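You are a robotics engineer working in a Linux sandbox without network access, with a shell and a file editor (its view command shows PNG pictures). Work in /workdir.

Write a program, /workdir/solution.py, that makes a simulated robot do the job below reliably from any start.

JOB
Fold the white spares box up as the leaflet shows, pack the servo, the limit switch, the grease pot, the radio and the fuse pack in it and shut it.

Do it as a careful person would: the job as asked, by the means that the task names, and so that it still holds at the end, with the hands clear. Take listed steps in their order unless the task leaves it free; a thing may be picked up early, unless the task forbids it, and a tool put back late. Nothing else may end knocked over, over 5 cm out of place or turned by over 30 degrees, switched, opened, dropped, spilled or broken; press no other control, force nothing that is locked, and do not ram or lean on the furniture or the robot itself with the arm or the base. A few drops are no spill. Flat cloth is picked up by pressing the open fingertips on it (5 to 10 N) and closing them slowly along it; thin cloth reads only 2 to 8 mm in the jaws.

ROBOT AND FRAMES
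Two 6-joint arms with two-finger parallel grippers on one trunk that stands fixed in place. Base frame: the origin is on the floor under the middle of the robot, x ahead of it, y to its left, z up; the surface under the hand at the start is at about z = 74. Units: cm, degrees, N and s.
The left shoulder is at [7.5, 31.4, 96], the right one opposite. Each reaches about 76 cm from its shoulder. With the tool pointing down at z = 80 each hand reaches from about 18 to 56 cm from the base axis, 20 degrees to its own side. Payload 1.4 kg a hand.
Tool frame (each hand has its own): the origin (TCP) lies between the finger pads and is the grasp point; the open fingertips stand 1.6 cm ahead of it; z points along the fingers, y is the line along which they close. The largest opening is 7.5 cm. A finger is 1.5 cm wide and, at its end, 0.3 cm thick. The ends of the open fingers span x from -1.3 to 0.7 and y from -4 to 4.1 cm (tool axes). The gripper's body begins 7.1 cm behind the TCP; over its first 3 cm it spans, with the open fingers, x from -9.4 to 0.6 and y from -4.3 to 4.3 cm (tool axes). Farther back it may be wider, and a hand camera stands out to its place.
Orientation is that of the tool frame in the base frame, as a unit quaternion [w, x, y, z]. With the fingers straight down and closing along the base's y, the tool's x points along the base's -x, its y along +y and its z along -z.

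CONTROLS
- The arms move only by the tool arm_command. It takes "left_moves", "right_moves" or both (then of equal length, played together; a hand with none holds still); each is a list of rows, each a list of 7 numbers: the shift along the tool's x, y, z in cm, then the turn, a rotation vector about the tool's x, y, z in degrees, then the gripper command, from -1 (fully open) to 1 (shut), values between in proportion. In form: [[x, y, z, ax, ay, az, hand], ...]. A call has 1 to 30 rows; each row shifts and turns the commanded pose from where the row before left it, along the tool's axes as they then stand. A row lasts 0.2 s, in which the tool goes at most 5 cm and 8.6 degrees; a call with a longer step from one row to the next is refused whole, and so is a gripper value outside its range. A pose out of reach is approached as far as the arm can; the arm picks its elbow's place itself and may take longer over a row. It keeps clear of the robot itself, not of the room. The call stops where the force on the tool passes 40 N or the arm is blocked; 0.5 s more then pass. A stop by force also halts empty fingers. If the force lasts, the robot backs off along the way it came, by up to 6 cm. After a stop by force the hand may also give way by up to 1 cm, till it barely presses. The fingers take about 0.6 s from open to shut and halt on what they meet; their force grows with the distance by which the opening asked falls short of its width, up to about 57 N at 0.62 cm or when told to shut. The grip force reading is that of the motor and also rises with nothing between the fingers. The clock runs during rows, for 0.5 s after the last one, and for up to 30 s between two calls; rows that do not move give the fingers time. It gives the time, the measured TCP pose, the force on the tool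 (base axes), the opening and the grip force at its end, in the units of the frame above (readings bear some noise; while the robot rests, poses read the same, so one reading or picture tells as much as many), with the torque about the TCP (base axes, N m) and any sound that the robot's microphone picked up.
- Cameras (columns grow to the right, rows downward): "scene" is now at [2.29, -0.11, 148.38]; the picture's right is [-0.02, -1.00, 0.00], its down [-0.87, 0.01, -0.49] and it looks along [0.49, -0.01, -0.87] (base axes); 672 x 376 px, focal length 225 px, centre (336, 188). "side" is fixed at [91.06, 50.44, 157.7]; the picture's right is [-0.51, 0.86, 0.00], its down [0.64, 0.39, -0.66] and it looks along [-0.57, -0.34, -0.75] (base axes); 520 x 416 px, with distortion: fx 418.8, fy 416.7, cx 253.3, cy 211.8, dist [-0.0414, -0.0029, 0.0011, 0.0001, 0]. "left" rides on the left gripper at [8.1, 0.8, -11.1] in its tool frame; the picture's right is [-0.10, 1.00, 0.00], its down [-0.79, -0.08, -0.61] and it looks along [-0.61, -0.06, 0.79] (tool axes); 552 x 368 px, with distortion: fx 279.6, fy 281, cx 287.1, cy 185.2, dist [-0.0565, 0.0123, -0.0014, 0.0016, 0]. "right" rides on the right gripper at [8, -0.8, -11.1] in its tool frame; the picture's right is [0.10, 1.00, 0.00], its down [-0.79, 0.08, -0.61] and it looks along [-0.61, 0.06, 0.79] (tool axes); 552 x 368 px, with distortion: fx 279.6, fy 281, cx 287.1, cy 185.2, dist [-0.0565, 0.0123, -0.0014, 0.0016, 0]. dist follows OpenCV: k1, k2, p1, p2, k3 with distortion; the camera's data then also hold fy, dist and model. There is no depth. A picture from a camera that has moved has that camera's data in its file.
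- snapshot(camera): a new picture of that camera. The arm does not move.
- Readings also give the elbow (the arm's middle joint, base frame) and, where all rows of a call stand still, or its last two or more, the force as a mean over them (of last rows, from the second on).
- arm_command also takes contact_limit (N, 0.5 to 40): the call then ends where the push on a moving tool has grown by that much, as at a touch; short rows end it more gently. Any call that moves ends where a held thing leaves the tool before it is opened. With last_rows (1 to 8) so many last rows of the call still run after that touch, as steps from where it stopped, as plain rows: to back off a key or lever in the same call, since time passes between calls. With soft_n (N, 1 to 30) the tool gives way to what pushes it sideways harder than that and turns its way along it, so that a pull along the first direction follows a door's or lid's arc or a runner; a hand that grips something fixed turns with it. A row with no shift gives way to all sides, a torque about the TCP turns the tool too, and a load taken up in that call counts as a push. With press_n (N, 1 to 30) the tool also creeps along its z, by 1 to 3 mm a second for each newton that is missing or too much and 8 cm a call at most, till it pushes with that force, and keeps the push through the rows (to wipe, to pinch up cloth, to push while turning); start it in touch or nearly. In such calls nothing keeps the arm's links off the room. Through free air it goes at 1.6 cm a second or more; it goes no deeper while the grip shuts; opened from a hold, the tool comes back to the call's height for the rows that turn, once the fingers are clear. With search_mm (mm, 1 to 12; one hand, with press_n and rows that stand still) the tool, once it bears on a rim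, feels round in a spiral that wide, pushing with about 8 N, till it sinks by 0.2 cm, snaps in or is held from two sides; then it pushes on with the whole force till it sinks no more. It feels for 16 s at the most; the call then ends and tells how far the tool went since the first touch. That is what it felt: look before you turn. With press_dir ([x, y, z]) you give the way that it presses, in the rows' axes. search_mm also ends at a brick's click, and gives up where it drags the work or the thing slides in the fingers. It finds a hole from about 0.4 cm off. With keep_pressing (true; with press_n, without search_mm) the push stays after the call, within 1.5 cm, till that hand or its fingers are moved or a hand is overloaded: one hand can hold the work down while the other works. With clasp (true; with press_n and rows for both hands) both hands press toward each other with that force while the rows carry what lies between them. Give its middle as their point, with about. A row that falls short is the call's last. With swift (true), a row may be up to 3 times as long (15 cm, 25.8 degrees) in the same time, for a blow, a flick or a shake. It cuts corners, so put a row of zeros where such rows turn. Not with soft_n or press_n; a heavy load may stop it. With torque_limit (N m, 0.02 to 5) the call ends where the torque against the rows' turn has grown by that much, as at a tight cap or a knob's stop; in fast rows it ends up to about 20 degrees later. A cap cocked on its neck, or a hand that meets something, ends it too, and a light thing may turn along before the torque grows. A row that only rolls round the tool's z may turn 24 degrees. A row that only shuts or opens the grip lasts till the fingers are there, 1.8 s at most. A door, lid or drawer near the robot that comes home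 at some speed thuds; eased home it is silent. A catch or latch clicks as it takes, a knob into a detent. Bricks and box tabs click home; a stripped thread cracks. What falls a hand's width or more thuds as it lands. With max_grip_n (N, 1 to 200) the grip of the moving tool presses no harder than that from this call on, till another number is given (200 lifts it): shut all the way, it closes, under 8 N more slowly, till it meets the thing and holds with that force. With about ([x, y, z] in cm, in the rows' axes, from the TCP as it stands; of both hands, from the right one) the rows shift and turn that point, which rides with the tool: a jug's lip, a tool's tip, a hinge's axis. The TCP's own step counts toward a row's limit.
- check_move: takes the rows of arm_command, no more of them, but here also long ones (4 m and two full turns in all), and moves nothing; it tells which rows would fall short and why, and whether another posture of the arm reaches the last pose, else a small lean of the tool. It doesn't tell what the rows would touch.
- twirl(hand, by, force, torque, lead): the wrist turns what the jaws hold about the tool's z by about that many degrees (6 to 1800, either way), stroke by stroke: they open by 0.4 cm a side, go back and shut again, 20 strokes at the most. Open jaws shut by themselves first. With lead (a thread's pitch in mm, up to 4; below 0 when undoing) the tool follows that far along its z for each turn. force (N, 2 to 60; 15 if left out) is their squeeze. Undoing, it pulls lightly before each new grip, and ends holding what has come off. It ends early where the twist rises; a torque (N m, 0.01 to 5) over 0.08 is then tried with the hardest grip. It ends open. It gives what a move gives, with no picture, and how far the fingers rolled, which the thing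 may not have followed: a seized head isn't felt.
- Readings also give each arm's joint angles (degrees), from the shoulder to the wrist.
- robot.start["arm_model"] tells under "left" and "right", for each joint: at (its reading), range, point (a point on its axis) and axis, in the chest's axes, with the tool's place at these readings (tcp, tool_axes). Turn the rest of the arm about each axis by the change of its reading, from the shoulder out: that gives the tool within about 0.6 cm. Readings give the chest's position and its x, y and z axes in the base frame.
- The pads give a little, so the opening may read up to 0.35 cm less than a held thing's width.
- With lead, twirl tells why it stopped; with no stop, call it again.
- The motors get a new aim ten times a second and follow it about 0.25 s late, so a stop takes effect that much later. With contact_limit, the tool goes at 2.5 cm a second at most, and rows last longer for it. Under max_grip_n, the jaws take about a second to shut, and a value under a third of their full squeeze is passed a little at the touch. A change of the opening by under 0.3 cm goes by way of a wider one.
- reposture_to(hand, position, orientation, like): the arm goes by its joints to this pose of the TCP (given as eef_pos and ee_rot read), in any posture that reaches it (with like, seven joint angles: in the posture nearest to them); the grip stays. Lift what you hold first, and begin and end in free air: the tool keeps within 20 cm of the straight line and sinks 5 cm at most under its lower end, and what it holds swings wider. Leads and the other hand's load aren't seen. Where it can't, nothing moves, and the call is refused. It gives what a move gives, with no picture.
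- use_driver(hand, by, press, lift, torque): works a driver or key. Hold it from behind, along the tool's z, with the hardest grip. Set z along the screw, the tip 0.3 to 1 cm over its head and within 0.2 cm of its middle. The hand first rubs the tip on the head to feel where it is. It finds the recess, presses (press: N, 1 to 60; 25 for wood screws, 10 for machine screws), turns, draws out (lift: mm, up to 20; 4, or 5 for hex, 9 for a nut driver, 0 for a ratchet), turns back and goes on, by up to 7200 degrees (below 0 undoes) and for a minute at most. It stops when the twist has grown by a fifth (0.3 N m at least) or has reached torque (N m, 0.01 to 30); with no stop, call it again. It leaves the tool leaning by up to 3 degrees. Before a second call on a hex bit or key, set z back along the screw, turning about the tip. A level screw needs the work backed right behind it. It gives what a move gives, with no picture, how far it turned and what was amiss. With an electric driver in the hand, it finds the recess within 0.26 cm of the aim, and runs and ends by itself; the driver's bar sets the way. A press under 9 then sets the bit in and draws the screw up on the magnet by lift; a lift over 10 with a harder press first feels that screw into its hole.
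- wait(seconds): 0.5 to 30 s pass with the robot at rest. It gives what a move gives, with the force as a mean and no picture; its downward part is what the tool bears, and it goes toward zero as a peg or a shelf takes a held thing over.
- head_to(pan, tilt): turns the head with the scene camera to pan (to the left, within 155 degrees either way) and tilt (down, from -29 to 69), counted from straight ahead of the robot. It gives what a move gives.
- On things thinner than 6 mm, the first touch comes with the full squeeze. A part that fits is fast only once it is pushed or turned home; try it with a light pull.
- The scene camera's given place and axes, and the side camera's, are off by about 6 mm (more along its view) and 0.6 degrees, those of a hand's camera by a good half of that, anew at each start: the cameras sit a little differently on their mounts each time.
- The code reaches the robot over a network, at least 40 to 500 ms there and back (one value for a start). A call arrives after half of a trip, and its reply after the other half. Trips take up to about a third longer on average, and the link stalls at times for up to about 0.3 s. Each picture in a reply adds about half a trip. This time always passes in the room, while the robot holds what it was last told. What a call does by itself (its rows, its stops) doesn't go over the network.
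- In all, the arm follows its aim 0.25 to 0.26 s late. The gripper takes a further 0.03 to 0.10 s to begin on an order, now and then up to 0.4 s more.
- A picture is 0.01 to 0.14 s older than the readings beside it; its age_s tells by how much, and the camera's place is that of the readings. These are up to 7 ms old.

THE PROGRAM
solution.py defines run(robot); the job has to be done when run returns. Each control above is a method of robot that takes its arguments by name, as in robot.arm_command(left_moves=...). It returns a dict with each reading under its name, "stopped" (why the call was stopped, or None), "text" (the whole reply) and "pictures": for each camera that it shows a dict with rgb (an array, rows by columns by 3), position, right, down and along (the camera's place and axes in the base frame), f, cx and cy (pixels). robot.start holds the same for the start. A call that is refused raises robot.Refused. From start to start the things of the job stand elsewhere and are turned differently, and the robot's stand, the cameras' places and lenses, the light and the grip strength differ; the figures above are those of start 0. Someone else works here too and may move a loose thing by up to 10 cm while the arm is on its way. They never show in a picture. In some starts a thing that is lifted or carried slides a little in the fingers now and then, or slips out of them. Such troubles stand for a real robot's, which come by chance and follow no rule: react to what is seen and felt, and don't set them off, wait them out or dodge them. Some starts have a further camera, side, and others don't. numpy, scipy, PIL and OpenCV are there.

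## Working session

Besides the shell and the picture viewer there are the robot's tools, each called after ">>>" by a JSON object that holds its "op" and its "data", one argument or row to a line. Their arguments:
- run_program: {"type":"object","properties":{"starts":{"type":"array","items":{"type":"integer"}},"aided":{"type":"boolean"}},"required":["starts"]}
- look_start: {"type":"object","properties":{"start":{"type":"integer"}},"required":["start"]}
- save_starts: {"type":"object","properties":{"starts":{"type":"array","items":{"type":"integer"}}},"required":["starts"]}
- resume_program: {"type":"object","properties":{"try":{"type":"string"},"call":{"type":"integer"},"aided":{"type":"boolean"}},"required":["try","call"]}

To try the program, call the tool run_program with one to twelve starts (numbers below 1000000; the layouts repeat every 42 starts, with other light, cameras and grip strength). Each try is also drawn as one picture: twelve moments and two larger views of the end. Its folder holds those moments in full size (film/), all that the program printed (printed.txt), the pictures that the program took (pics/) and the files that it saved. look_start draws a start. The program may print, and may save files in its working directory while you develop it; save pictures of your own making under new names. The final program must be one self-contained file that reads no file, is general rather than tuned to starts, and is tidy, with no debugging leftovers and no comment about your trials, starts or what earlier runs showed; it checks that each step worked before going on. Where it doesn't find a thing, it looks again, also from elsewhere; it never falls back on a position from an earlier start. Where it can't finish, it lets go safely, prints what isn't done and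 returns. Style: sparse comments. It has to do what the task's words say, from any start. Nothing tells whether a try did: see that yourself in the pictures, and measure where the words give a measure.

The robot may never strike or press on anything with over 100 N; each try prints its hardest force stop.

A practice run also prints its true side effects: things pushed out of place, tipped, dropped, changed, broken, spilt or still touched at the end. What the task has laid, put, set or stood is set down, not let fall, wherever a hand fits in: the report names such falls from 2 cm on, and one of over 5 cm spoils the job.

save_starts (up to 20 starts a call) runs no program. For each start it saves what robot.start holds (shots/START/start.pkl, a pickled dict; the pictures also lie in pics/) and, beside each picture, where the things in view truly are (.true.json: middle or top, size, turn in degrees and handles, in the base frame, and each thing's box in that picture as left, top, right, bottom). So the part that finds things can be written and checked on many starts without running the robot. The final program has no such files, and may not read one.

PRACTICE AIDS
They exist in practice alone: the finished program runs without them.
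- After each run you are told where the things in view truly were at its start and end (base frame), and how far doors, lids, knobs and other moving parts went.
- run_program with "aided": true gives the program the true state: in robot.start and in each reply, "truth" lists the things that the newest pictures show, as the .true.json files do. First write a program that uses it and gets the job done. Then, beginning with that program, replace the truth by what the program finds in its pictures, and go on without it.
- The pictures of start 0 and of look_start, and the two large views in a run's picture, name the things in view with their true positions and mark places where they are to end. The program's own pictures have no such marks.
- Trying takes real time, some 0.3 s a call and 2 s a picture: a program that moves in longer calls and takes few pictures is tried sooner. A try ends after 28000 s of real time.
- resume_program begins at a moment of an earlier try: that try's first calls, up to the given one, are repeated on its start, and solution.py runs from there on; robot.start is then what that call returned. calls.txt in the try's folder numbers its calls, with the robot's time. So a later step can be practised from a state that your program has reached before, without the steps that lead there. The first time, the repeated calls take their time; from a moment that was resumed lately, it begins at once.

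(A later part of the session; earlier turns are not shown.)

>>> {"op": "run_program", "data": {
  "starts": [0,7,33,13,22,39],
  "aided": true
}}

```text
start 0: the program ran to its end; ended at 287 s after 167 calls; force stops 1, the hardest at 40 N; side effects: none; picture: runs/056_start0/film.png
truly, at the start (base frame, cm): white spares box middle [38.1, 9.9, 74.1], turned 18.0 degrees; servo middle [26.2, -19.6, 75.0], turned 72.0 degrees; white spares box inside top [38.1, 10.1, 74.3], turned 18.0 degrees; limit switch middle [40.3, -20.5, 74.9], turned 91.0 degrees; grease pot middle [49.9, -22.8, 75.2], turned -59.0 degrees; radio middle [55.7, 29.5, 75.0], turned -58.0 degrees; fuse pack middle [47.1, 51.4, 75.1], turned 119.0 degrees; battery cell middle [33.5, -42.5, 75.7], turned -90.0 degrees; white spares box lid flap middle [27.8, 41.7, 74.1], turned to 0.0 degrees (shut 90.0, open 0.0); battery cell middle [33.5, -48.0, 75.7], turned -90.0 degrees; line sensor middle [34.0, -36.5, 75.8], turned -90.0 degrees; gear motor middle [33.0, -54.5, 75.9], turned -90.0 degrees; parts board middle [38.5, -46.5, 75.0], turned -90.0 degrees; long spacer middle [45.0, -44.8, 76.3], turned -90.0 degrees; long spacer middle [45.0, -40.6, 76.3], turned -90.0 degrees; long spacer middle [45.0, -49.0, 76.3], turned -90.0 degrees
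truly, at the end (base frame, cm): white spares box middle [39.1, 11.1, 74.1], turned 19.0 degrees; servo middle [26.2, -19.6, 75.0], turned 72.0 degrees; white spares box inside top [39.1, 11.3, 74.3], turned 19.0 degrees; limit switch middle [40.3, -20.5, 74.9], turned 91.0 degrees; grease pot middle [49.9, -22.8, 75.2], turned -59.0 degrees; radio middle [55.7, 29.5, 75.0], turned -58.0 degrees; fuse pack middle [47.1, 51.4, 75.1], turned 119.0 degrees; white spares box left side middle [30.3, 8.2, 76.5], turned to 75.2 degrees (shut 90.0, open 0.0); white spares box left back ear middle [26.6, 19.1, 76.5], turned to 0.1 degrees (shut 90.0, open 0.0); white spares box back wall middle [35.4, 22.2, 74.2], turned to 0.1 degrees (shut 90.0, open 0.0); white spares box left front ear middle [34.1, -3.0, 76.5], turned to -0.1 degrees (shut 90.0, open 0.0); white spares box right side middle [47.8, 14.1, 76.6], turned to 78.3 degrees (shut 90.0, open 0.0); white spares box right back ear middle [44.1, 25.1, 76.5], turned to -1.0 degrees (shut 90.0, open 0.0); white spares box left lid wing middle [22.1, 29.7, 74.2], turned to 0.0 degrees (shut 90.0, open 0.0); white spares box lid middle [31.8, 32.7, 74.2], turned to -0.1 degrees (shut 90.0, open 0.0); white spares box front wall middle [42.8, 0.1, 74.2], turned to 0.4 degrees (shut 90.0, open 0.0)
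truly, parts that move: white spares box lid flap turns from 90 (shut) to 0 (open) degrees: 0 at the start, 0 to 0 on the way, 0 at the end; white spares box lid turns from 90 (shut) to 0 (open) degrees: 0 at the start, -0.3 to 0 on the way, -0.1 at the end; white spares box right side turns from 90 (shut) to 0 (open) degrees: 0 at the start, 0 to 134.8 on the way, 78.3 at the end; white spares box back wall turns from 90 (shut) to 0 (open) degrees: -0 at the start, -0 to 0.3 on the way, 0.1 at the end; white spares box right back ear turns from 90 (shut) to 0 (open) degrees: 0 at the start, -1.1 to 0.1 on the way, -1 at the end; white spares box front wall turns from 90 (shut) to 0 (open) degrees: -0 at the start, -0 to 0.6 on the way, 0.4 at the end; white spares box right front ear turns from 90 (shut) to 0 (open) degrees: -0 at the start, -1.1 to -0 on the way, -1 at the end; white spares box left side turns from 90 (shut) to 0 (open) degrees: 0 at the start, 0 to 128.4 on the way, 75.2 at the end

start 7: the program ran to its end; ended at 268 s after 137 calls; force stops 0; side effects: none; picture: runs/056_start7/film.png
truly, at the start (base frame, cm): white spares box middle [46.0, 3.2, 74.1], turned 23.0 degrees; servo middle [42.2, -24.1, 75.0], turned 16.0 degrees; white spares box inside top [45.9, 3.4, 74.3], turned 23.0 degrees; limit switch middle [49.8, -24.2, 74.9], turned -43.0 degrees; grease pot middle [63.5, -23.5, 75.2], turned -46.0 degrees; radio middle [39.2, 47.9, 75.0], turned 8.0 degrees; fuse pack middle [61.1, 45.5, 75.1], turned -174.0 degrees; white spares box left side middle [35.7, -1.1, 74.1], turned to 0.0 degrees (shut 90.0, open 0.0); white spares box left front ear middle [40.3, -11.9, 74.1], turned to -0.0 degrees (shut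 90.0, open 0.0); white spares box left back ear middle [31.3, 9.6, 74.1], turned to 0.0 degrees (shut 90.0, open 0.0); white spares box front wall middle [50.5, -7.5, 74.1], turned to -0.0 degrees (shut 90.0, open 0.0); white spares box wall top middle [51.6, -10.1, 74.1], turned to -0.0 degrees (shut 90.0, open 0.0); white spares box inner wall middle [52.6, -12.6, 74.1], turned to 0.0 degrees (shut 90.0, open 0.0); white spares box back wall middle [41.5, 13.9, 74.1], turned to -0.0 degrees (shut 90.0, open 0.0); white spares box lid flap middle [33.1, 34.0, 74.1], turned to 0.0 degrees (shut 90.0, open 0.0); white spares box right side middle [56.3, 7.5, 74.1], turned to 0.0 degrees (shut 90.0, open 0.0)
truly, at the end (base frame, cm): white spares box middle [45.8, 3.4, 74.1], turned 23.0 degrees; servo middle [42.2, -24.1, 75.0], turned 16.0 degrees; white spares box inside top [45.8, 3.6, 74.3], turned 23.0 degrees; limit switch middle [49.8, -24.2, 74.9], turned -43.0 degrees; grease pot middle [63.5, -23.5, 75.2], turned -46.0 degrees; radio middle [39.2, 47.9, 75.0], turned 8.0 degrees; fuse pack middle [61.1, 45.5, 75.1], turned -174.0 degrees; white spares box left back ear middle [32.9, 10.6, 76.5], turned to -0.0 degrees (shut 90.0, open 0.0); white spares box left side middle [37.3, -0.1, 76.6], turned to 76.8 degrees (shut 90.0, open 0.0); white spares box back wall middle [41.4, 14.2, 74.2], turned to 0.1 degrees (shut 90.0, open 0.0); white spares box left front ear middle [41.9, -11.0, 76.5], turned to -0.0 degrees (shut 90.0, open 0.0); white spares box left lid wing middle [27.6, 20.8, 74.2], turned to 0.0 degrees (shut 90.0, open 0.0); white spares box right back ear middle [49.9, 17.7, 76.5], turned to -1.1 degrees (shut 90.0, open 0.0); white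 spares box right side middle [54.3, 7.0, 76.6], turned to 77.2 degrees (shut 90.0, open 0.0); white spares box lid middle [37.1, 24.4, 74.2], turned to -0.1 degrees (shut 90.0, open 0.0); white spares box front wall middle [50.3, -7.3, 74.2], turned to 0.2 degrees (shut 90.0, open 0.0)
truly, parts that move: white spares box left side turns from 90 (shut) to 0 (open) degrees: 0 at the start, 0 to 130.8 on the way, 76.8 at the end; white spares box left front ear turns from 90 (shut) to 0 (open) degrees: -0 at the start, -0 to 0.4 on the way, -0 at the end; white spares box left back ear turns from 90 (shut) to 0 (open) degrees: 0 at the start, 0 to 0.3 on the way, -0 at the end; white spares box front wall turns from 90 (shut) to 0 (open) degrees: -0 at the start, -0 to 0.5 on the way, 0.2 at the end; white spares box wall top turns from 90 (shut) to 0 (open) degrees: -0 at the start, -0 to -0 on the way, -0 at the end; white spares box inner wall turns from 90 (shut) to 0 (open) degrees: 0 at the start, 0 to 0 on the way, 0 at the end; white spares box back wall turns from 90 (shut) to 0 (open) degrees: -0 at the start, -0 to 0.4 on the way, 0.1 at the end; white spares box lid flap turns from 90 (shut) to 0 (open) degrees: 0 at the start, 0 to 0 on the way, 0 at the end

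start 33: the program ran to its end; ended at 551 s after 295 calls; force stops 9, the hardest at 46 N; side effects: none; picture: runs/056_start33/film.png
truly, at the start (base frame, cm): white spares box middle [50.3, 18.9, 74.1], turned -179.0 degrees; servo middle [44.4, -21.8, 75.0], turned 23.0 degrees; white spares box inside top [50.3, 18.7, 74.3], turned -179.0 degrees; limit switch middle [53.3, -21.8, 74.9], turned 143.0 degrees; grease pot middle [63.9, -18.4, 75.2], turned -21.0 degrees; radio middle [59.9, 51.3, 75.0], turned -21.0 degrees; fuse pack middle [68.7, 41.5, 75.1], turned -70.0 degrees; battery cell middle [43.5, -42.5, 75.7], turned -90.0 degrees; white spares box right side middle [39.2, 18.6, 74.1], turned to 0.0 degrees (shut 90.0, open 0.0); battery cell middle [43.5, -48.0, 75.7], turned -90.0 degrees; line sensor middle [44.0, -36.5, 75.8], turned -90.0 degrees; white spares box right front ear middle [38.9, 30.3, 74.1], turned to -0.0 degrees (shut 90.0, open 0.0); gear motor middle [43.0, -54.5, 75.9], turned -90.0 degrees; parts board middle [48.5, -46.5, 75.0], turned -90.0 degrees; white spares box right back ear middle [39.5, 7.0, 74.1], turned to 0.0 degrees (shut 90.0, open 0.0); white spares box front wall middle [50.0, 30.5, 74.1], turned to -0.0 degrees (shut 90.0, open 0.0)
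truly, at the end (base frame, cm): white spares box middle [48.0, 17.8, 74.2], turned -175.0 degrees; servo middle [44.4, -21.8, 75.0], turned 23.0 degrees; white spares box inside top [48.0, 17.6, 74.3], turned -175.0 degrees; limit switch middle [53.3, -21.8, 74.9], turned 143.0 degrees; grease pot middle [63.9, -18.4, 75.2], turned -21.0 degrees; radio middle [59.9, 51.3, 75.0], turned -21.0 degrees; fuse pack middle [68.7, 41.5, 75.1], turned -70.0 degrees; white spares box left side middle [57.2, 18.6, 76.5], turned to 75.8 degrees (shut 90.0, open 0.0); white spares box left front ear middle [56.1, 30.3, 76.5], turned to 0.1 degrees (shut 90.0, open 0.0); white spares box left back ear middle [58.3, 7.1, 76.5], turned to 0.2 degrees (shut 90.0, open 0.0); white spares box front wall middle [46.9, 29.3, 74.2], turned to 0.2 degrees (shut 90.0, open 0.0); white spares box back wall middle [49.1, 6.2, 74.2], turned to -0.0 degrees (shut 90.0, open 0.0); white spares box wall top middle [46.7, 32.1, 74.2], turned to -0.1 degrees (shut 90.0, open 0.0); white spares box right side middle [38.8, 16.9, 76.5], turned to 75.3 degrees (shut 90.0, open 0.0); white spares box inner wall middle [46.4, 34.8, 74.2], turned to -0.0 degrees (shut 90.0, open 0.0); white spares box right front ear middle [37.7, 28.6, 76.5], turned to -0.3 degrees (shut 90.0, open 0.0)
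truly, parts that move: white spares box right side turns from 90 (shut) to 0 (open) degrees: 0 at the start, 0 to 130.4 on the way, 75.3 at the end; white spares box right front ear turns from 90 (shut) to 0 (open) degrees: -0 at the start, -0.3 to 0.1 on the way, -0.3 at the end; white spares box right back ear turns from 90 (shut) to 0 (open) degrees: 0 at the start, 0 to 0.3 on the way, 0.2 at the end; white spares box front wall turns from 90 (shut) to 0 (open) degrees: -0 at the start, -0 to 2.9 on the way, 0.2 at the end; white spares box inner wall turns from 90 (shut) to 0 (open) degrees: 0 at the start, 0 to 0 on the way, -0 at the end; white spares box left side turns from 90 (shut) to 0 (open) degrees: 0 at the start, 0 to 129.4 on the way, 75.8 at the end; white spares box left front ear turns from 90 (shut) to 0 (open) degrees: -0 at the start, -0 to 0.4 on the way, 0.1 at the end; white spares box wall top turns from 90 (shut) to 0 (open) degrees: -0 at the start, -0.1 to -0 on the way, -0.1 at the end

start 13: the program ran to its end; ended at 297 s after 162 calls; force stops 0; side effects: none; picture: runs/056_start13/film.png
truly, at the start (base frame, cm): white spares box middle [41.7, 1.5, 74.1], turned 18.0 degrees; servo middle [62.0, -21.9, 75.0], turned 0.0 degrees; white spares box inside top [41.7, 1.7, 74.3], turned 18.0 degrees; limit switch middle [46.9, -24.4, 74.9], turned -113.0 degrees; grease pot middle [27.3, -25.6, 75.2], turned -82.0 degrees; radio middle [28.4, 48.6, 75.0], turned -118.0 degrees; fuse pack middle [50.3, 37.4, 75.1], turned 163.0 degrees; white spares box left front ear middle [34.8, -13.0, 74.1], turned to -0.0 degrees (shut 90.0, open 0.0); white spares box wall top middle [46.1, -12.2, 74.1], turned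 to -0.0 degrees (shut 90.0, open 0.0); white spares box inner wall middle [47.0, -14.8, 74.1], turned to 0.0 degrees (shut 90.0, open 0.0); white spares box front wall middle [45.3, -9.5, 74.1], turned to -0.0 degrees (shut 90.0, open 0.0); white spares box left side middle [31.2, -1.8, 74.1], turned to 0.0 degrees (shut 90.0, open 0.0); line sensor middle [34.0, -36.5, 75.8], turned -90.0 degrees; long spacer middle [45.0, -36.4, 76.3], turned -90.0 degrees; white spares box lid flap middle [31.6, 33.3, 74.1], turned to 0.0 degrees (shut 90.0, open 0.0); white spares box right front ear middle [55.9, -6.3, 74.1], turned to -0.0 degrees (shut 90.0, open 0.0)
truly, at the end (base frame, cm): white spares box middle [42.6, 2.7, 74.1], turned 18.0 degrees; servo middle [62.0, -21.9, 75.0], turned 0.0 degrees; white spares box inside top [42.5, 2.8, 74.3], turned 18.0 degrees; limit switch middle [46.9, -24.4, 74.9], turned -113.0 degrees; grease pot middle [27.3, -25.6, 75.2], turned -82.0 degrees; radio middle [28.4, 48.6, 75.0], turned -118.0 degrees; fuse pack middle [50.3, 37.4, 75.1], turned 163.0 degrees; white spares box left side middle [33.9, -0.2, 76.6], turned to 77.4 degrees (shut 90.0, open 0.0); white spares box left back ear middle [30.2, 10.8, 76.5], turned to -0.1 degrees (shut 90.0, open 0.0); white spares box back wall middle [39.0, 13.7, 74.2], turned to 0.1 degrees (shut 90.0, open 0.0); white spares box left front ear middle [37.6, -11.4, 76.5], turned to -0.2 degrees (shut 90.0, open 0.0); white spares box right side middle [51.3, 5.5, 76.6], turned to 77.3 degrees (shut 90.0, open 0.0); white spares box right back ear middle [47.7, 16.5, 76.5], turned to -0.2 degrees (shut 90.0, open 0.0); white spares box left lid wing middle [25.8, 21.4, 74.2],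 turned to 0.0 degrees (shut 90.0, open 0.0); white spares box lid middle [35.5, 24.2, 74.2], turned to -0.1 degrees (shut 90.0, open 0.0); white spares box front wall middle [46.2, -8.4, 74.2], turned to 0.3 degrees (shut 90.0, open 0.0)
truly, parts that move: white spares box left front ear turns from 90 (shut) to 0 (open) degrees: -0 at the start, -0.2 to 0.4 on the way, -0.2 at the end; white spares box wall top turns from 90 (shut) to 0 (open) degrees: -0 at the start, -0 to -0 on the way, -0 at the end; white spares box inner wall turns from 90 (shut) to 0 (open) degrees: 0 at the start, 0 to 0 on the way, 0 at the end; white spares box front wall turns from 90 (shut) to 0 (open) degrees: -0 at the start, -0 to 0.8 on the way, 0.3 at the end; white spares box left side turns from 90 (shut) to 0 (open) degrees: 0 at the start, 0 to 132 on the way, 77.4 at the end; white spares box lid flap turns from 90 (shut) to 0 (open) degrees: 0 at the start, 0 to 0 on the way, 0 at the end; white spares box right front ear turns from 90 (shut) to 0 (open) degrees: -0 at the start, -0.3 to -0 on the way, -0.3 at the end; white spares box lid turns from 90 (shut) to 0 (open) degrees: 0 at the start, -0.5 to 0 on the way, -0.1 at the end

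start 22: the program ran to its end; ended at 456 s after 253 calls; force stops 5, the hardest at 40 N; side effects: none; picture: runs/056_start22/film.png
truly, at the start (base frame, cm): white spares box middle [37.8, 5.2, 74.1], turned -4.0 degrees; servo middle [25.3, -24.7, 75.0], turned 125.0 degrees; white spares box inside top [37.8, 5.4, 74.3], turned -4.0 degrees; limit switch middle [44.4, -19.1, 74.9], turned 58.0 degrees; grease pot middle [63.1, -19.2, 75.2], turned -148.0 degrees; radio middle [26.9, 42.6, 75.0], turned 96.0 degrees; fuse pack middle [42.0, 46.5, 75.1], turned 125.0 degrees; white spares box left front ear middle [26.0, -5.8, 74.1], turned to -0.0 degrees (shut 90.0, open 0.0); white spares box back wall middle [38.6, 16.8, 74.1], turned to -0.0 degrees (shut 90.0, open 0.0); white spares box left back ear middle [27.5, 17.5, 74.1], turned to 0.0 degrees (shut 90.0, open 0.0); white spares box left lid wing middle [29.3, 28.9, 74.1], turned to 0.0 degrees (shut 90.0, open 0.0); white spares box lid middle [39.4, 27.9, 74.1], turned to 0.0 degrees (shut 90.0, open 0.0); white spares box left side middle [26.7, 6.0, 74.1], turned to 0.0 degrees (shut 90.0, open 0.0); white spares box front wall middle [37.0, -6.4, 74.1], turned to -0.0 degrees (shut 90.0, open 0.0); white spares box wall top middle [36.9, -9.2, 74.1], turned to -0.0 degrees (shut 90.0, open 0.0); white spares box inner wall middle [36.7, -11.9, 74.1], turned to 0.0 degrees (shut 90.0, open 0.0)
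truly, at the end (base frame, cm): white spares box middle [36.4, 4.9, 74.1], turned -8.0 degrees; servo middle [25.3, -24.7, 75.0], turned 125.0 degrees; white spares box inside top [36.4, 5.1, 74.3], turned -8.0 degrees; limit switch middle [44.4, -19.1, 74.9], turned 58.0 degrees; grease pot middle [63.1, -19.2, 75.2], turned -148.0 degrees; radio middle [26.9, 42.6, 75.0], turned 96.0 degrees; fuse pack middle [42.0, 46.5, 75.1], turned 125.0 degrees; white spares box left side middle [27.3, 6.1, 76.6], turned to 77.6 degrees (shut 90.0, open 0.0); white spares box left back ear middle [28.8, 17.6, 76.5], turned to 0.1 degrees (shut 90.0, open 0.0); white spares box back wall middle [37.9, 16.5, 74.2], turned to 0.1 degrees (shut 90.0, open 0.0); white spares box right side middle [45.4, 3.7, 76.6], turned to 77.9 degrees (shut 90.0, open 0.0); white spares box right back ear middle [47.0, 15.2, 76.5], turned to -0.1 degrees (shut 90.0, open 0.0); white spares box left front ear middle [25.7, -5.5, 76.5], turned to -0.1 degrees (shut 90.0, open 0.0); white spares box left lid wing middle [29.4, 29.1, 74.2], turned to 0.0 degrees (shut 90.0, open 0.0); white spares box lid middle [39.3, 27.5, 74.2], turned to -0.1 degrees (shut 90.0, open 0.0); white spares box front wall middle [34.8, -6.6, 74.2], turned to 0.3 degrees (shut 90.0, open 0.0)
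truly, parts that move: white spares box left front ear turns from 90 (shut) to 0 (open) degrees: -0 at the start, -0.1 to 0.4 on the way, -0.1 at the end; white spares box back wall turns from 90 (shut) to 0 (open) degrees: -0 at the start, -0 to 0.4 on the way, 0.1 at the end; white spares box left back ear turns from 90 (shut) to 0 (open) degrees: 0 at the start, 0 to 0.5 on the way, 0.1 at the end; white spares box left lid wing turns from 90 (shut) to 0 (open) degrees: 0 at the start, 0 to 0 on the way, 0 at the end; white spares box lid turns from 90 (shut) to 0 (open) degrees: 0 at the start, -0.3 to 0 on the way, -0.1 at the end; white spares box left side turns from 90 (shut) to 0 (open) degrees: 0 at the start, 0 to 131.1 on the way, 77.6 at the end; white spares box front wall turns from 90 (shut) to 0 (open) degrees: -0 at the start, -0 to 0.7 on the way, 0.3 at the end; white spares box wall top turns from 90 (shut) to 0 (open) degrees: -0 at the start, -0.1 to -0 on the way, -0.1 at the end

start 39: the program ran to its end; ended at 371 s after 202 calls; force stops 0; side effects: none; picture: runs/056_start39/film.png
truly, at the start (base frame, cm): white spares box middle [45.5, 4.5, 74.1], turned -20.0 degrees; servo middle [49.1, -23.4, 75.0], turned 117.0 degrees; white spares box inside top [45.5, 4.6, 74.3], turned -20.0 degrees; limit switch middle [40.7, -19.0, 74.9], turned 152.0 degrees; grease pot middle [73.3, -16.0, 75.2], turned 152.0 degrees; radio middle [56.4, 45.4, 75.0], turned -35.0 degrees; fuse pack middle [37.8, 50.0, 75.1], turned 30.0 degrees; white spares box left front ear middle [31.0, -2.7, 74.1], turned to -0.0 degrees (shut 90.0, open 0.0); white spares box wall top middle [40.5, -9.1, 74.1], turned to -0.0 degrees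 (shut 90.0, open 0.0); white spares box inner wall middle [39.6, -11.6, 74.1], turned to 0.0 degrees (shut 90.0, open 0.0); white spares box front wall middle [41.5, -6.4, 74.1], turned to -0.0 degrees (shut 90.0, open 0.0); white spares box left side middle [35.0, 8.3, 74.1], turned to 0.0 degrees (shut 90.0, open 0.0); white spares box right front ear middle [51.8, -10.4, 74.1], turned to -0.0 degrees (shut 90.0, open 0.0); white spares box right side middle [55.9, 0.6, 74.1], turned to 0.0 degrees (shut 90.0, open 0.0); white spares box left back ear middle [39.0, 19.2, 74.1], turned to 0.0 degrees (shut 90.0, open 0.0); white spares box back wall middle [49.5, 15.4, 74.1], turned to -0.0 degrees (shut 90.0, open 0.0)
truly, at the end (base frame, cm): white spares box middle [44.4, 5.3, 74.1], turned -26.0 degrees; servo middle [49.1, -23.4, 75.0], turned 117.0 degrees; white spares box inside top [44.5, 5.5, 74.3], turned -26.0 degrees; limit switch middle [40.7, -19.0, 74.9], turned 152.0 degrees; grease pot middle [73.3, -16.0, 75.2], turned 152.0 degrees; radio middle [56.4, 45.4, 75.0], turned -35.0 degrees; fuse pack middle [37.8, 50.0, 75.1], turned 30.0 degrees; white spares box right front ear middle [49.0, -9.9, 75.4], turned to 0.0 degrees (shut 90.0, open 0.0); white spares box right side middle [54.1, 0.6, 75.4], turned to 29.4 degrees (shut 90.0, open 0.0); white spares box front wall middle [39.3, -5.1, 74.2], turned to 0.7 degrees (shut 90.0, open 0.0); white spares box wall top middle [38.1, -7.6, 74.2], turned to -0.0 degrees (shut 90.0, open 0.0); white spares box inner wall middle [36.9, -10.1, 74.2], turned to -0.0 degrees (shut 90.0, open 0.0); white spares box right back ear middle [59.1, 11.1, 75.4], turned to 0.1 degrees (shut 90.0, open 0.0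); white spares box back wall middle [49.5, 15.8, 74.1], turned to 0.0 degrees (shut 90.0, open 0.0); white spares box left front ear middle [29.3, -0.4, 74.2], turned to 0.1 degrees (shut 90.0, open 0.0); white spares box left side middle [34.4, 10.2, 74.2], turned to 0.2 degrees (shut 90.0, open 0.0)
truly, parts that move: white spares box left front ear turns from 90 (shut) to 0 (open) degrees: -0 at the start, -0 to 0.1 on the way, 0.1 at the end; white spares box wall top turns from 90 (shut) to 0 (open) degrees: -0 at the start, -0 to -0 on the way, -0 at the end; white spares box inner wall turns from 90 (shut) to 0 (open) degrees: 0 at the start, 0 to 0 on the way, -0 at the end; white spares box front wall turns from 90 (shut) to 0 (open) degrees: -0 at the start, -0 to 2.2 on the way, 0.7 at the end; white spares box left side turns from 90 (shut) to 0 (open) degrees: 0 at the start, 0 to 0.2 on the way, 0.2 at the end; white spares box right front ear turns from 90 (shut) to 0 (open) degrees: -0 at the start, -0 to 0.1 on the way, 0 at the end; white spares box right side turns from 90 (shut) to 0 (open) degrees: 0 at the start, 0 to 82.5 on the way, 29.4 at the end; white spares box left back ear turns from 90 (shut) to 0 (open) degrees: 0 at the start, 0 to 0 on the way, 0 at the end
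```

```bash
cd /workdir; for s in 0 7 13 22 33 39; do echo "== $s"; sed -E 's/stopped in row ([0-9]+) \((l|r)[a-z]* hand\): (the force|the held).*/\1 \2 \3/; s/look (l|r)[a-z]* /\1 /; s/ share / /; s/B=\([^)]*\) true//' runs/056_start$s/log.txt | grep -v '^Tue\|^checkp' | tr -s ' ' | sed -E 's/^pass \[ ?/ p[/' | tr '\n' ' ' | sed 's/ \[\([0-9]* [0-9]*r\)/\n[\1/g'; echo; done
```

```text
== 0
[39 85r] survey (38.1,9.9,18)  edge 21.5  !! 45 2 l the force  p[0. -2.5 2.5 2.08 1.65]  p[0. 19.75 -6.29 2.08 2.04]  !! 55 5 l the held  p[0. 42. 2.59 2.08 1.46]  p[15.21 42. 26.15 2.08 1.59]
[67 161r] l side+ (37.3,9.7,17) side+=41/41 0.85  p[41.29 42. 82.73 2.84 3.05]
[86 204r] l side+ (37.4,9.7,17) side+=79/79 0.85  p[0. 19.75 -6.65 2.08 1.99]  p[0. 19.75 -6.81 2.08 1.82]  p[0. 19.75 -7.48 2.08 1.45]  p[0. 30.88 -7.2 2.08 0.82]
[115 278r] l side- (38.3,10.4,18) side+=79/79 side-=13/13 0.85  p[13.3 42. 31.48 2.05 2.23]  p[35.44 42. 55.39 2.05 1.66]  !! 136 4 l the held  p[52.18 42. 85.32 2.05 1.84]
[145 354r] l side- (39.3,11.1,19) side+=77/78 side-=64/64 0.75  p[63.67 35. 83.24 4.19 4.51]
[167 396r] l side- (39.1,11.1,19) side+=79/78 side-=75/75 0.71 
== 7
[39 92r] survey (46.0,3.2,23)  edge 27.5  p[0. 19.75 -6.49 2.08 2.07]  p[0. 19.75 -6.47 2.08 1.81]  p[0. 42. 14.44 2.08 1.1 ]  p[23.51 42. 32.16 2.08 1. ]
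[69 175r] l side+ (45.2,2.8,23) side+=41/41 0.91  p[41.45 42. 81.32 2.85 2.85]
[87 217r] l side+ (45.4,2.8,22) side+=78/78 0.91  p[0. 19.75 -6.63 2.08 2.22]  p[0. 19.75 -6.94 2.08 1.99]  p[0. 42. -0.17 2.08 1.3 ]  p[13.28 42. 18.79 2.08 1.23]
[117 296r] l side- (46.1,3.4,23) side+=77/77 side-=38/38 0.83  p[38.14 42. 85.64 2.7 3.18]
[137 342r] l side- (45.8,3.4,23) side+=76/77 side-=76/77 0.82 
== 13
[39 87r] survey (41.7,1.5,18)  edge 21.5  p[0. 19.75 -6.31 2.08 2.27]  p[0. 42. 17.07 2.08 2.19]  p[25.35 42. 40.68 2.08 1.37]  p[41.88 42. 71.38 2.08 1.47]
[72 177r] l side+ (41.7,1.6,18) side+=64/64 0.89  p[64.24 35. 82.86 4.23 4.52]
[90 217r] l side+ (41.8,1.6,18) side+=78/78 0.89  p[0. 19.75 -6.38 2.08 2.17]  p[0. 42. 2.13 2.08 1.38]  p[14.89 42. 22.59 2.08 1.28]  !! 118 5 l the held  p[29.21 42. 37.07 2.08 0.98]
[125 305r] l side- (42.8,2.5,18) side+=76/77 side-=29/30 0.81  p[29.29 42. 72.59 2.37 2.38]
[143 345r] l side- (43.0,2.7,18) side+=77/77 side-=58/59 0.80  p[58.02 35. 82.73 3.8 4.07]
[162 387r] l side- (42.6,2.7,18) side+=77/77 side-=77/77 0.85 
== 22
[39 90r] survey (37.8,5.2,-4)  edge 22.0  p[0. 19.75 -6.4 2.08 2.13]  p[0. 19.75 -6.45 2.08 2. ]  !! 58 5 l the held  p[0. 42. 0.35 2.08 1.43]  p[13.65 42. 23.8 2.08 1.47]
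[70 174r] l side+ (36.5,5.2,-4) side+=25/23 0.87  !! 77 1 l the force  p[25.26 -2.5 2.5 2.25 1.9 ]  !! 82 5 l the force  p[25.26 30.88 25.98 2.25 0.76]  p[25.26 42. 37.27 2.25 1.78]  p[39.49 42. 56.1 2.25 1.86]
[99 247r] l side+ (35.3,5.2,-6) side+=38/39 0.88  !! 112 3 l the force  p[38.24 42. 55.96 2.7 2.49]  p[52.57 42. 50.69 2.7 2.09]  p[52.57 42. 83.34 2.7 1.91]
[129 327r] l side+ (35.6,5.1,-7) side+=72/72 0.93  p[71.65 35. 77.62 4.79 5.08]  !! 141 1 l the force
[148 369r] l side+ (35.2,5.1,-7) side+=72/72 0.91  !! 157 1 l the force  p[71.96 -2.5 2.5 4.81 4.48]  p[71.96 35. 84.14 4.81 5.11]
[171 416r] l side+ (35.4,5.1,-7) side+=78/79 0.92  p[0. 19.75 -6.63 2.08 2.11]  p[0. 30.88 -2.23 2.08 1.83]  !! 193 5 l the held  p[4.05 42. -0.28 2.08 1.24]  p[13.2 42. 18.16 2.08 1.19]
[205 494r] l side- (36.7,4.9,-7) side+=78/78 side-=33/33 0.84  p[33.23 42. 80.87 2.5 2.73]
[231 535r] r side- (36.6,4.9,-7) side+=78/78 side-=75/76 0.95  p[74.7 35. 84.33 5.03 5.44]
[253 578r] l side- (36.4,4.9,-8) side+=79/78 side-=77/78 0.88 
== 33
[39 90r] survey (50.3,18.9,-179)  edge 32.0  p[0. 15.25 -5.37 2.08 2.04]  p[0. 24.12 -2.47 2.08 2.03]  p[0. 33. 11.51 2.08 1.3 ]  p[15.15 33. 18.13 2.08 1.19]
[71 172r] l side+ (50.7,18.7,-179) side+=30/33 0.94
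[82 192r] l (45.7,18.7,-176) side+=30/32 0.88  p[29.93 33. 51.31 2.39 1.56]  p[43.02 33. 50.21 2.39 1.65]  p[43.02 33. 50.56 2.39 1.64]  !! 107 3 l the force  p[43.02 -2.5 2.5 2.39 1.07]
[112 274r] l side+ (46.5,18.7,-177) side+=26/28 0.91  p[26.26 33. 45.35 2.28 2.58]  !! 125 2 l the force  p[38.84 33. 58.58 2.28 1.46]  !! 131 8 l the force  p[48.1 33. 53.56 2.28 1.1 ]  !! 137 8 l the force  p[48.1 33. 58.55 2.28 1.13]
[147 367r] l side+ (46.6,18.7,-178) side+=28/30 0.91  p[28.1 33. 48.25 2.33 1.99]  p[40.88 33. 73.05 2.33 1.76]
[172 425r] l side+ (46.7,18.7,-178) side+=53/56 0.85  !! 177 4 l the force  p[53.39 35. 71.72 3.5 2.77]
[191 465r] l side+ (46.1,18.8,-178) side+=76/76 0.90  p[0. 19.75 -6.02 2.08 2.24]  p[0. 19.75 -6.4 2.08 2.16]  p[0. 19.75 -6.72 2.08 1.97]  p[0. 19.75 -7.66 2.08 1.32]
[219 516r] l side- (46.0,18.9,-177) side+=75/76 side-=9/11 0.93  p[8.95 42. 26.42 2.03 1.37]  p[31.89 42. 34.64 2.03 0.78]  p[37.65 42. 33.87 2.03 0.76]  p[37.65 42. 33.78 2.03 0.81]
[252 599r] l side- (46.3,18.4,-175) side+=73/76 side-=43/42 0.86  !! 260 1 l the force  p[43.33 -2.5 2.5 2.94 2.59]  !! 262 1 l the force  p[43.33 -2.5 2.5 2.94 2.61]  !! 264 2 l the force  p[43.33 -2.5 2.5 2.94 2.57]  !! 270 4 l the force  p[43.33 42. 67.88 2.94 2.46]
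[275 632r] l side- (46.8,18.0,-175) side+=72/75 side-=57/58 0.84  p[57.45 35. 81.91 3.76 3.87]
[295 662r] l side- (48.0,17.8,-175) side+=72/75 side-=75/76 0.82 
== 39
[39 91r] survey (45.5,4.5,-20)  edge 30.5  p[0. 8.62 -11.12 2.08 2.09]  p[0. 8.62 -11.12 2.08 2.05]  p[0. 8.62 -11.12 2.08 2.03]  p[0. 8.62 -11.12 2.08 1.95]
[63 153r] r side+ (46.0,4.3,-20) 0.90  p[1.31 8.62 -9.81 2.07 1.81]  p[1.31 8.62 -9.81 2.07 1.86]  p[1.31 8.62 -9.81 2.07 1.74]  p[1.31 8.62 -9.81 2.07 1.74]
[85 207r] r side+ (46.2,4.3,-19) 0.92  p[0.94 8.62 -10.18 2.07 1.76]  p[0.94 8.62 -10.18 2.07 1.72]  p[0.94 8.62 -10.18 2.07 1.74]  p[0.94 8.62 -10.18 2.07 1.72]
[107 261r] r side+ (46.5,4.2,-19) 0.90  p[1.27 8.62 -9.85 2.07 1.92]  p[1.27 8.62 -9.85 2.07 1.94]  p[1.27 8.62 -9.85 2.07 1.99]  p[1.27 19.75 -5.57 2.07 2. ]
[132 318r] r side+ (46.8,4.2,-19) side+=2/1 0.91  p[2.07 42. 3.93 2.06 1.55]  p[16.15 42. 22. 2.06 1.21]  p[28.8 42. 31.13 2.06 1.35]  p[35.19 42. 40.57 2.06 1.5 ]
[167 411r] r side+ (45.8,4.7,-22) side+=25/23 0.90  p[24.74 42. 47.52 2.24 1.65]  p[46.66 42. 60.04 2.24 1.98]  p[55.43 42. 62.73 2.24 2.17]  p[57.31 42. 62.81 2.24 2.24]
[202 496r] r side+ (44.4,5.3,-26) side+=31/29 0.90 STOP Trouble the side+ did not fold up 
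```

```bash
cd /workdir && c(){ sed -E 's/roll_to<//; s/<(sweep|set_down|approach|raise_flap)//' | tr -s ' ' | cut -c1-75; }; awk '$1>=44 && $1<=67' runs/056_start7/trace.txt | c; echo; awk '$1>=44 && $1<=52 || $1>=170 && $1<=200' runs/056_start39/trace.txt | c; echo;  awk '$1>=113 && $1<=133' runs/056_start33/trace.txt | c
```

```text
44 press 0 |l p1.3,6.6,-0.95 e-0.4,0.6,-0.4 w7.48 g0 F2,-3,30 
45 press 0 |l p1.3,6.5,-0.76 e-0.3,0.5,-0.4 w7.48 g0 F-3,1,28 
46 roll_up 0 |l p1.1,6.4,-0.70 e0.0,0.4,-0.4 w6.98 g12 F1,1,27 
47 roll_up 16 |l p0.9,6.4,-0.09 e-0.1,0.4,-0.5 w6.90 g7 F3,0,28 
48 roll_up 4 |l p0.3,6.4,0.32 e-0.5,0.4,-0.8 w5.61 g0 F-1,-0,29 
49 roll_back 4 |l p1.4,6.4,-0.77 e-0.2,0.4,-0.4 w7.50 g0 F-2,2,28 
50 roll_up 4 |l p1.2,6.3,-0.66 e0.1,0.3,-0.3 w6.99 g13 F6,-0,29 
51 roll_up 20 |l p1.0,6.3,0.01 e-0.0,0.3,-0.4 w6.88 g16 F3,1,29 
52 roll_up 6 |l p0.5,6.3,0.54 e-0.3,0.3,-0.6 w5.47 g0 F-0,2,27 
53 roll_back 6 |l p1.8,6.3,-0.64 e0.1,0.3,-0.2 w7.43 g0 F5,-1,29 
54 roll_up 8 |l p1.3,6.3,-0.66 e0.4,0.3,-0.4 w6.67 g15 F2,1,28 
55 roll_up 23 |l p1.2,6.3,0.06 e0.3,0.3,-0.3 w6.52 g9 F3,1,28 
56 roll_up 37 |l p1.0,6.3,0.64 e0.3,0.3,-0.4 w6.09 g10 F2,2,27 
57 roll_up 52 |l p0.6,6.2,1.12 e0.3,0.2,-0.5 w5.82 g4 F-1,5,26 
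58 roll_up 64 |l p0.5,6.0,1.65 e0.6,0.0,-0.4 w5.22 g3 F3,3,18 
59 roll_back 31 |l p2.3,6.1,-0.61 e0.8,0.1,-0.2 w7.10 g0 F-0,0,28 
60 roll_up 31 |l p1.4,5.9,-0.45 e1.0,-0.1,-0.2 w5.41 g9 F5,-1,27 
61 roll_up 45 |l p1.2,5.9,0.08 e1.0,-0.1,-0.2 w5.00 g10 F3,0,26 
62 roll_up 58 |l p1.0,5.9,0.49 e0.9,-0.1,-0.3 w4.57 g6 F2,1,24 
63 roll_up 65 |l p1.0,5.7,0.92 e1.2,-0.3,-0.2 w4.12 g0 F8,2,17 
64 roll_up 75 |l p0.2,5.6,1.05 e0.8,-0.4,-0.2 w4.05 g7 F6,4,19 
65 sweep 75 |l p0.2,5.6,1.06 e0.7,-0.4,-0.2 w4.02 g6 F5,4,20 
66 roll_back 41 |l p2.5,5.2,0.44 e1.3,-0.8,0.1 w6.46 g0 F-2,3,16 
67 lift_off 41 |l p1.5,5.8,6.24 e0.3,-0.2,-0.5 w6.54 g0 F0,-1,-3 

44 settle 0 |r p1.6,-6.1,0.28 e-0.1,-0.1,-0.3 w7.49 g0 F8,7,-0 
45 press 0 |r p1.5,-6.1,0.14 e-0.1,-0.1,0.2 w7.46 g0 F5,4,6 
46 press 0 |r p1.1,-6.7,-1.11 e-0.5,-0.7,-0.6 w7.45 g0 F-1,-0,30 
47 press 0 |r p1.2,-6.7,-1.01 e-0.4,-0.7,-0.6 w7.45 g0 F-4,-4,28 
48 roll_up 0 |r p1.0,-6.5,-0.82 e-0.1,-0.5,-0.5 w7.03 g13 F3,0,29 
49 roll_up 0 |r p0.4,-6.5,-0.32 e-0.7,-0.5,-0.8 w5.77 g0 F-3,-4,28 
50 roll_back 0 |r p1.4,-6.7,-0.93 e-0.2,-0.7,-0.5 w7.45 g0 F-4,-2,28 
51 roll_up 0 |r p1.3,-6.4,-0.64 e0.2,-0.4,-0.3 w7.02 g10 F5,-1,28 
52 roll_up 0 |r p0.7,-6.5,-0.13 e-0.4,-0.5,-0.6 w5.78 g0 F-1,-3,28 
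170 settle 23 |r p1.4,-6.2,0.42 e-0.1,-0.2,-0.1 w7.44 g0 F-8,-7,2 
171 settle 23 |r p1.8,-5.6,0.60 e0.3,0.4,0.0 w7.44 g0 F-8,-7,2 
172 settle 23 |r p1.3,-6.0,0.28 e-0.1,0.0,-0.3 w7.43 g0 F8,8,-0 
173 press 23 |r p1.4,-6.0,0.09 e-0.1,0.0,0.1 w7.44 g0 F-7,-9,5 
174 press 23 |r p1.2,-6.6,-0.90 e-0.3,-0.6,-0.3 w7.44 g0 F-1,-0,28 
175 roll_up 23 |r p0.7,-6.4,-0.87 e-0.1,-0.4,-0.4 w6.44 g10 F3,-1,30 
176 roll_up 40 |r p0.4,-6.5,-0.40 e-0.2,-0.5,-0.7 w6.18 g5 F1,-2,29 
177 roll_up 57 |r p-0.1,-6.5,0.10 e-0.4,-0.5,-0.8 w5.81 g4 F-2,-4,31 
178 roll_up 73 |r p-0.3,-6.3,0.83 e-0.2,-0.3,-0.6 w5.01 g4 F-2,-6,26 
179 roll_up 74 |r p-0.5,-5.9,1.25 e0.2,0.1,-0.4 w4.03 g8 F6,-3,18 
180 roll_back 35 |r p1.8,-4.5,-0.74 e0.9,1.5,-0.2 w6.19 g0 F-2,-1,28 
181 roll_up 35 |r p0.5,-4.2,-0.53 e0.9,1.8,-0.1 w3.96 g18 F-1,-0,26 
182 roll_up 47 |r p0.4,-4.2,-0.08 e0.8,1.8,-0.1 w3.93 g8 F0,-1,22 
183 roll_up 59 |r p0.0,-4.1,0.35 e0.8,1.9,0.1 w3.85 g8 F4,2,20 
184 roll_up 71 |r p-0.3,-4.0,0.70 e0.7,2.0,0.4 w3.75 g9 F7,3,16 
185 roll_up 82 |r p-0.9,-4.0,0.91 e0.4,2.0,0.7 w3.75 g8 F6,2,19 
186 roll_back 18 |r p1.5,-4.3,-0.51 e0.9,1.7,-0.0 w5.67 g0 F-2,0,26 
187 roll_up 18 |r p0.5,-4.3,-0.47 e1.1,1.7,0.0 w4.54 g14 F-0,-1,25 
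188 roll_up 26 |r p0.3,-4.3,0.03 e1.1,1.7,0.2 w4.53 g14 F2,1,24 
189 roll_up 37 |r p-0.0,-4.2,0.45 e1.0,1.8,0.4 w4.43 g10 F3,-1,23 
190 roll_up 48 |r p-0.4,-4.0,0.90 e1.0,2.0,0.8 w4.45 g10 F6,1,18 
191 roll_up 60 |r p-0.9,-3.9,1.16 e0.9,2.1,1.3 w4.45 g10 F8,2,19 
192 roll_back 17 |r p1.2,-4.2,-0.61 e0.7,1.8,-0.1 w5.48 g1 F-2,0,26 
193 roll_up 16 |r p0.5,-4.1,-0.47 e1.1,1.9,0.0 w4.51 g9 F4,2,25 
194 roll_up 18 |r p0.3,-4.1,0.01 e1.1,1.9,0.2 w4.51 g9 F4,2,23 
195 roll_up 30 |r p-0.1,-4.0,0.44 e1.1,2.0,0.5 w4.50 g8 F2,0,25 
196 roll_up 41 |r p-0.5,-3.8,0.88 e1.1,2.2,0.9 w4.50 g8 F7,1,18 
197 roll_up 51 |r p-1.0,-3.8,1.13 e0.9,2.2,1.3 w4.50 g8 F8,2,19 
198 sweep 51 |r p-1.0,-3.8,1.14 e0.9,2.2,1.3 w4.50 g8 F7,-0,21 
199 roll_back 29 |r p1.7,-4.2,0.47 e0.6,1.8,0.3 w6.72 g0 F-4,0,11 
200 lift_off 29 |r p1.0,-5.7,6.12 e-0.1,0.3,-0.5 w6.73 g0 F1,2,-3 

113 pin_aim<travel 28 |l p2.3,-5.8,6.22 e0.2,0.0,0.0 w6.85 g0 F4,-1,1 
114 travel 28 |l p1.4,-5.9,4.19 e-0.0,0.1,0.2 w7.38 g0 F-0,-0,3 
115 approach 28 |l p1.5,-5.8,0.90 e0.1,0.2,0.3 w7.38 g0 F-0,-1,3 
116 settle 28 |l p1.4,-6.0,0.55 e-0.0,0.0,-0.0 w7.38 g0 F1,1,2 
117 press 28 |l p1.5,-6.0,-0.06 e0.1,0.0,-0.0 w7.38 g0 F3,0,7 
118 press 28 |l p2.3,-6.1,-0.69 e0.8,-0.1,-0.1 w7.34 g0 F-6,-3,39 
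119 press 28 |l p2.3,-6.1,-0.62 e0.9,-0.1,-0.4 w7.36 g0 F-6,-2,28 
120 roll_up 29 |l p1.8,-6.1,-0.57 e1.1,-0.1,-0.4 w6.02 g6 F7,-1,32 
121 roll_up 43 |l p1.5,-6.2,0.12 e0.9,-0.2,-0.4 w5.81 g4 F2,2,26 
122 roll_up 56 |l p1.0,-6.2,0.71 e0.6,-0.2,-0.3 w5.47 g4 F1,1,23 
123 roll_up 69 |l p0.6,-6.2,1.03 e0.6,-0.2,-0.3 w5.09 g4 F-1,3,22 
124 roll_up 83 |l p0.2,-6.2,1.32 e0.5,-0.2,-0.1 w4.62 g4 F-1,2,20 
125 roll_back 49 |l p1.0,-6.2,1.86 e-0.1,-0.2,2.1 w5.11 g0 F4,-0,3 STOP 
126 roll_up 41 |l p2.2,-6.3,-0.59 e1.9,-0.3,-0.5 w4.56 g0 F5,-2,36 
127 roll_up 42 |l p1.7,-6.4,0.20 e1.5,-0.4,-0.3 w4.53 g10 F2,0,27 
128 roll_up 52 |l p1.5,-6.5,0.64 e1.6,-0.5,-0.3 w4.16 g7 F4,3,19 
129 roll_up 62 |l p1.3,-6.5,0.92 e1.7,-0.5,-0.1 w3.88 g8 F4,1,19 
130 roll_up 72 |l p0.9,-6.5,1.23 e1.8,-0.5,0.3 w3.83 g8 F8,2,16 
131 roll_back 16 |l p3.1,-6.3,0.14 e2.3,-0.3,0.4 w6.10 g0 F3,-3,19 STOP 
132 roll_up 20 |l p2.8,-6.4,-0.32 e3.4,-0.4,-0.4 w4.38 g9 F7,-2,38 
133 roll_up 28 |l p2.3,-6.4,0.42 e2.9,-0.4,-0.1 w4.38 g8 F2,-2,28 
```

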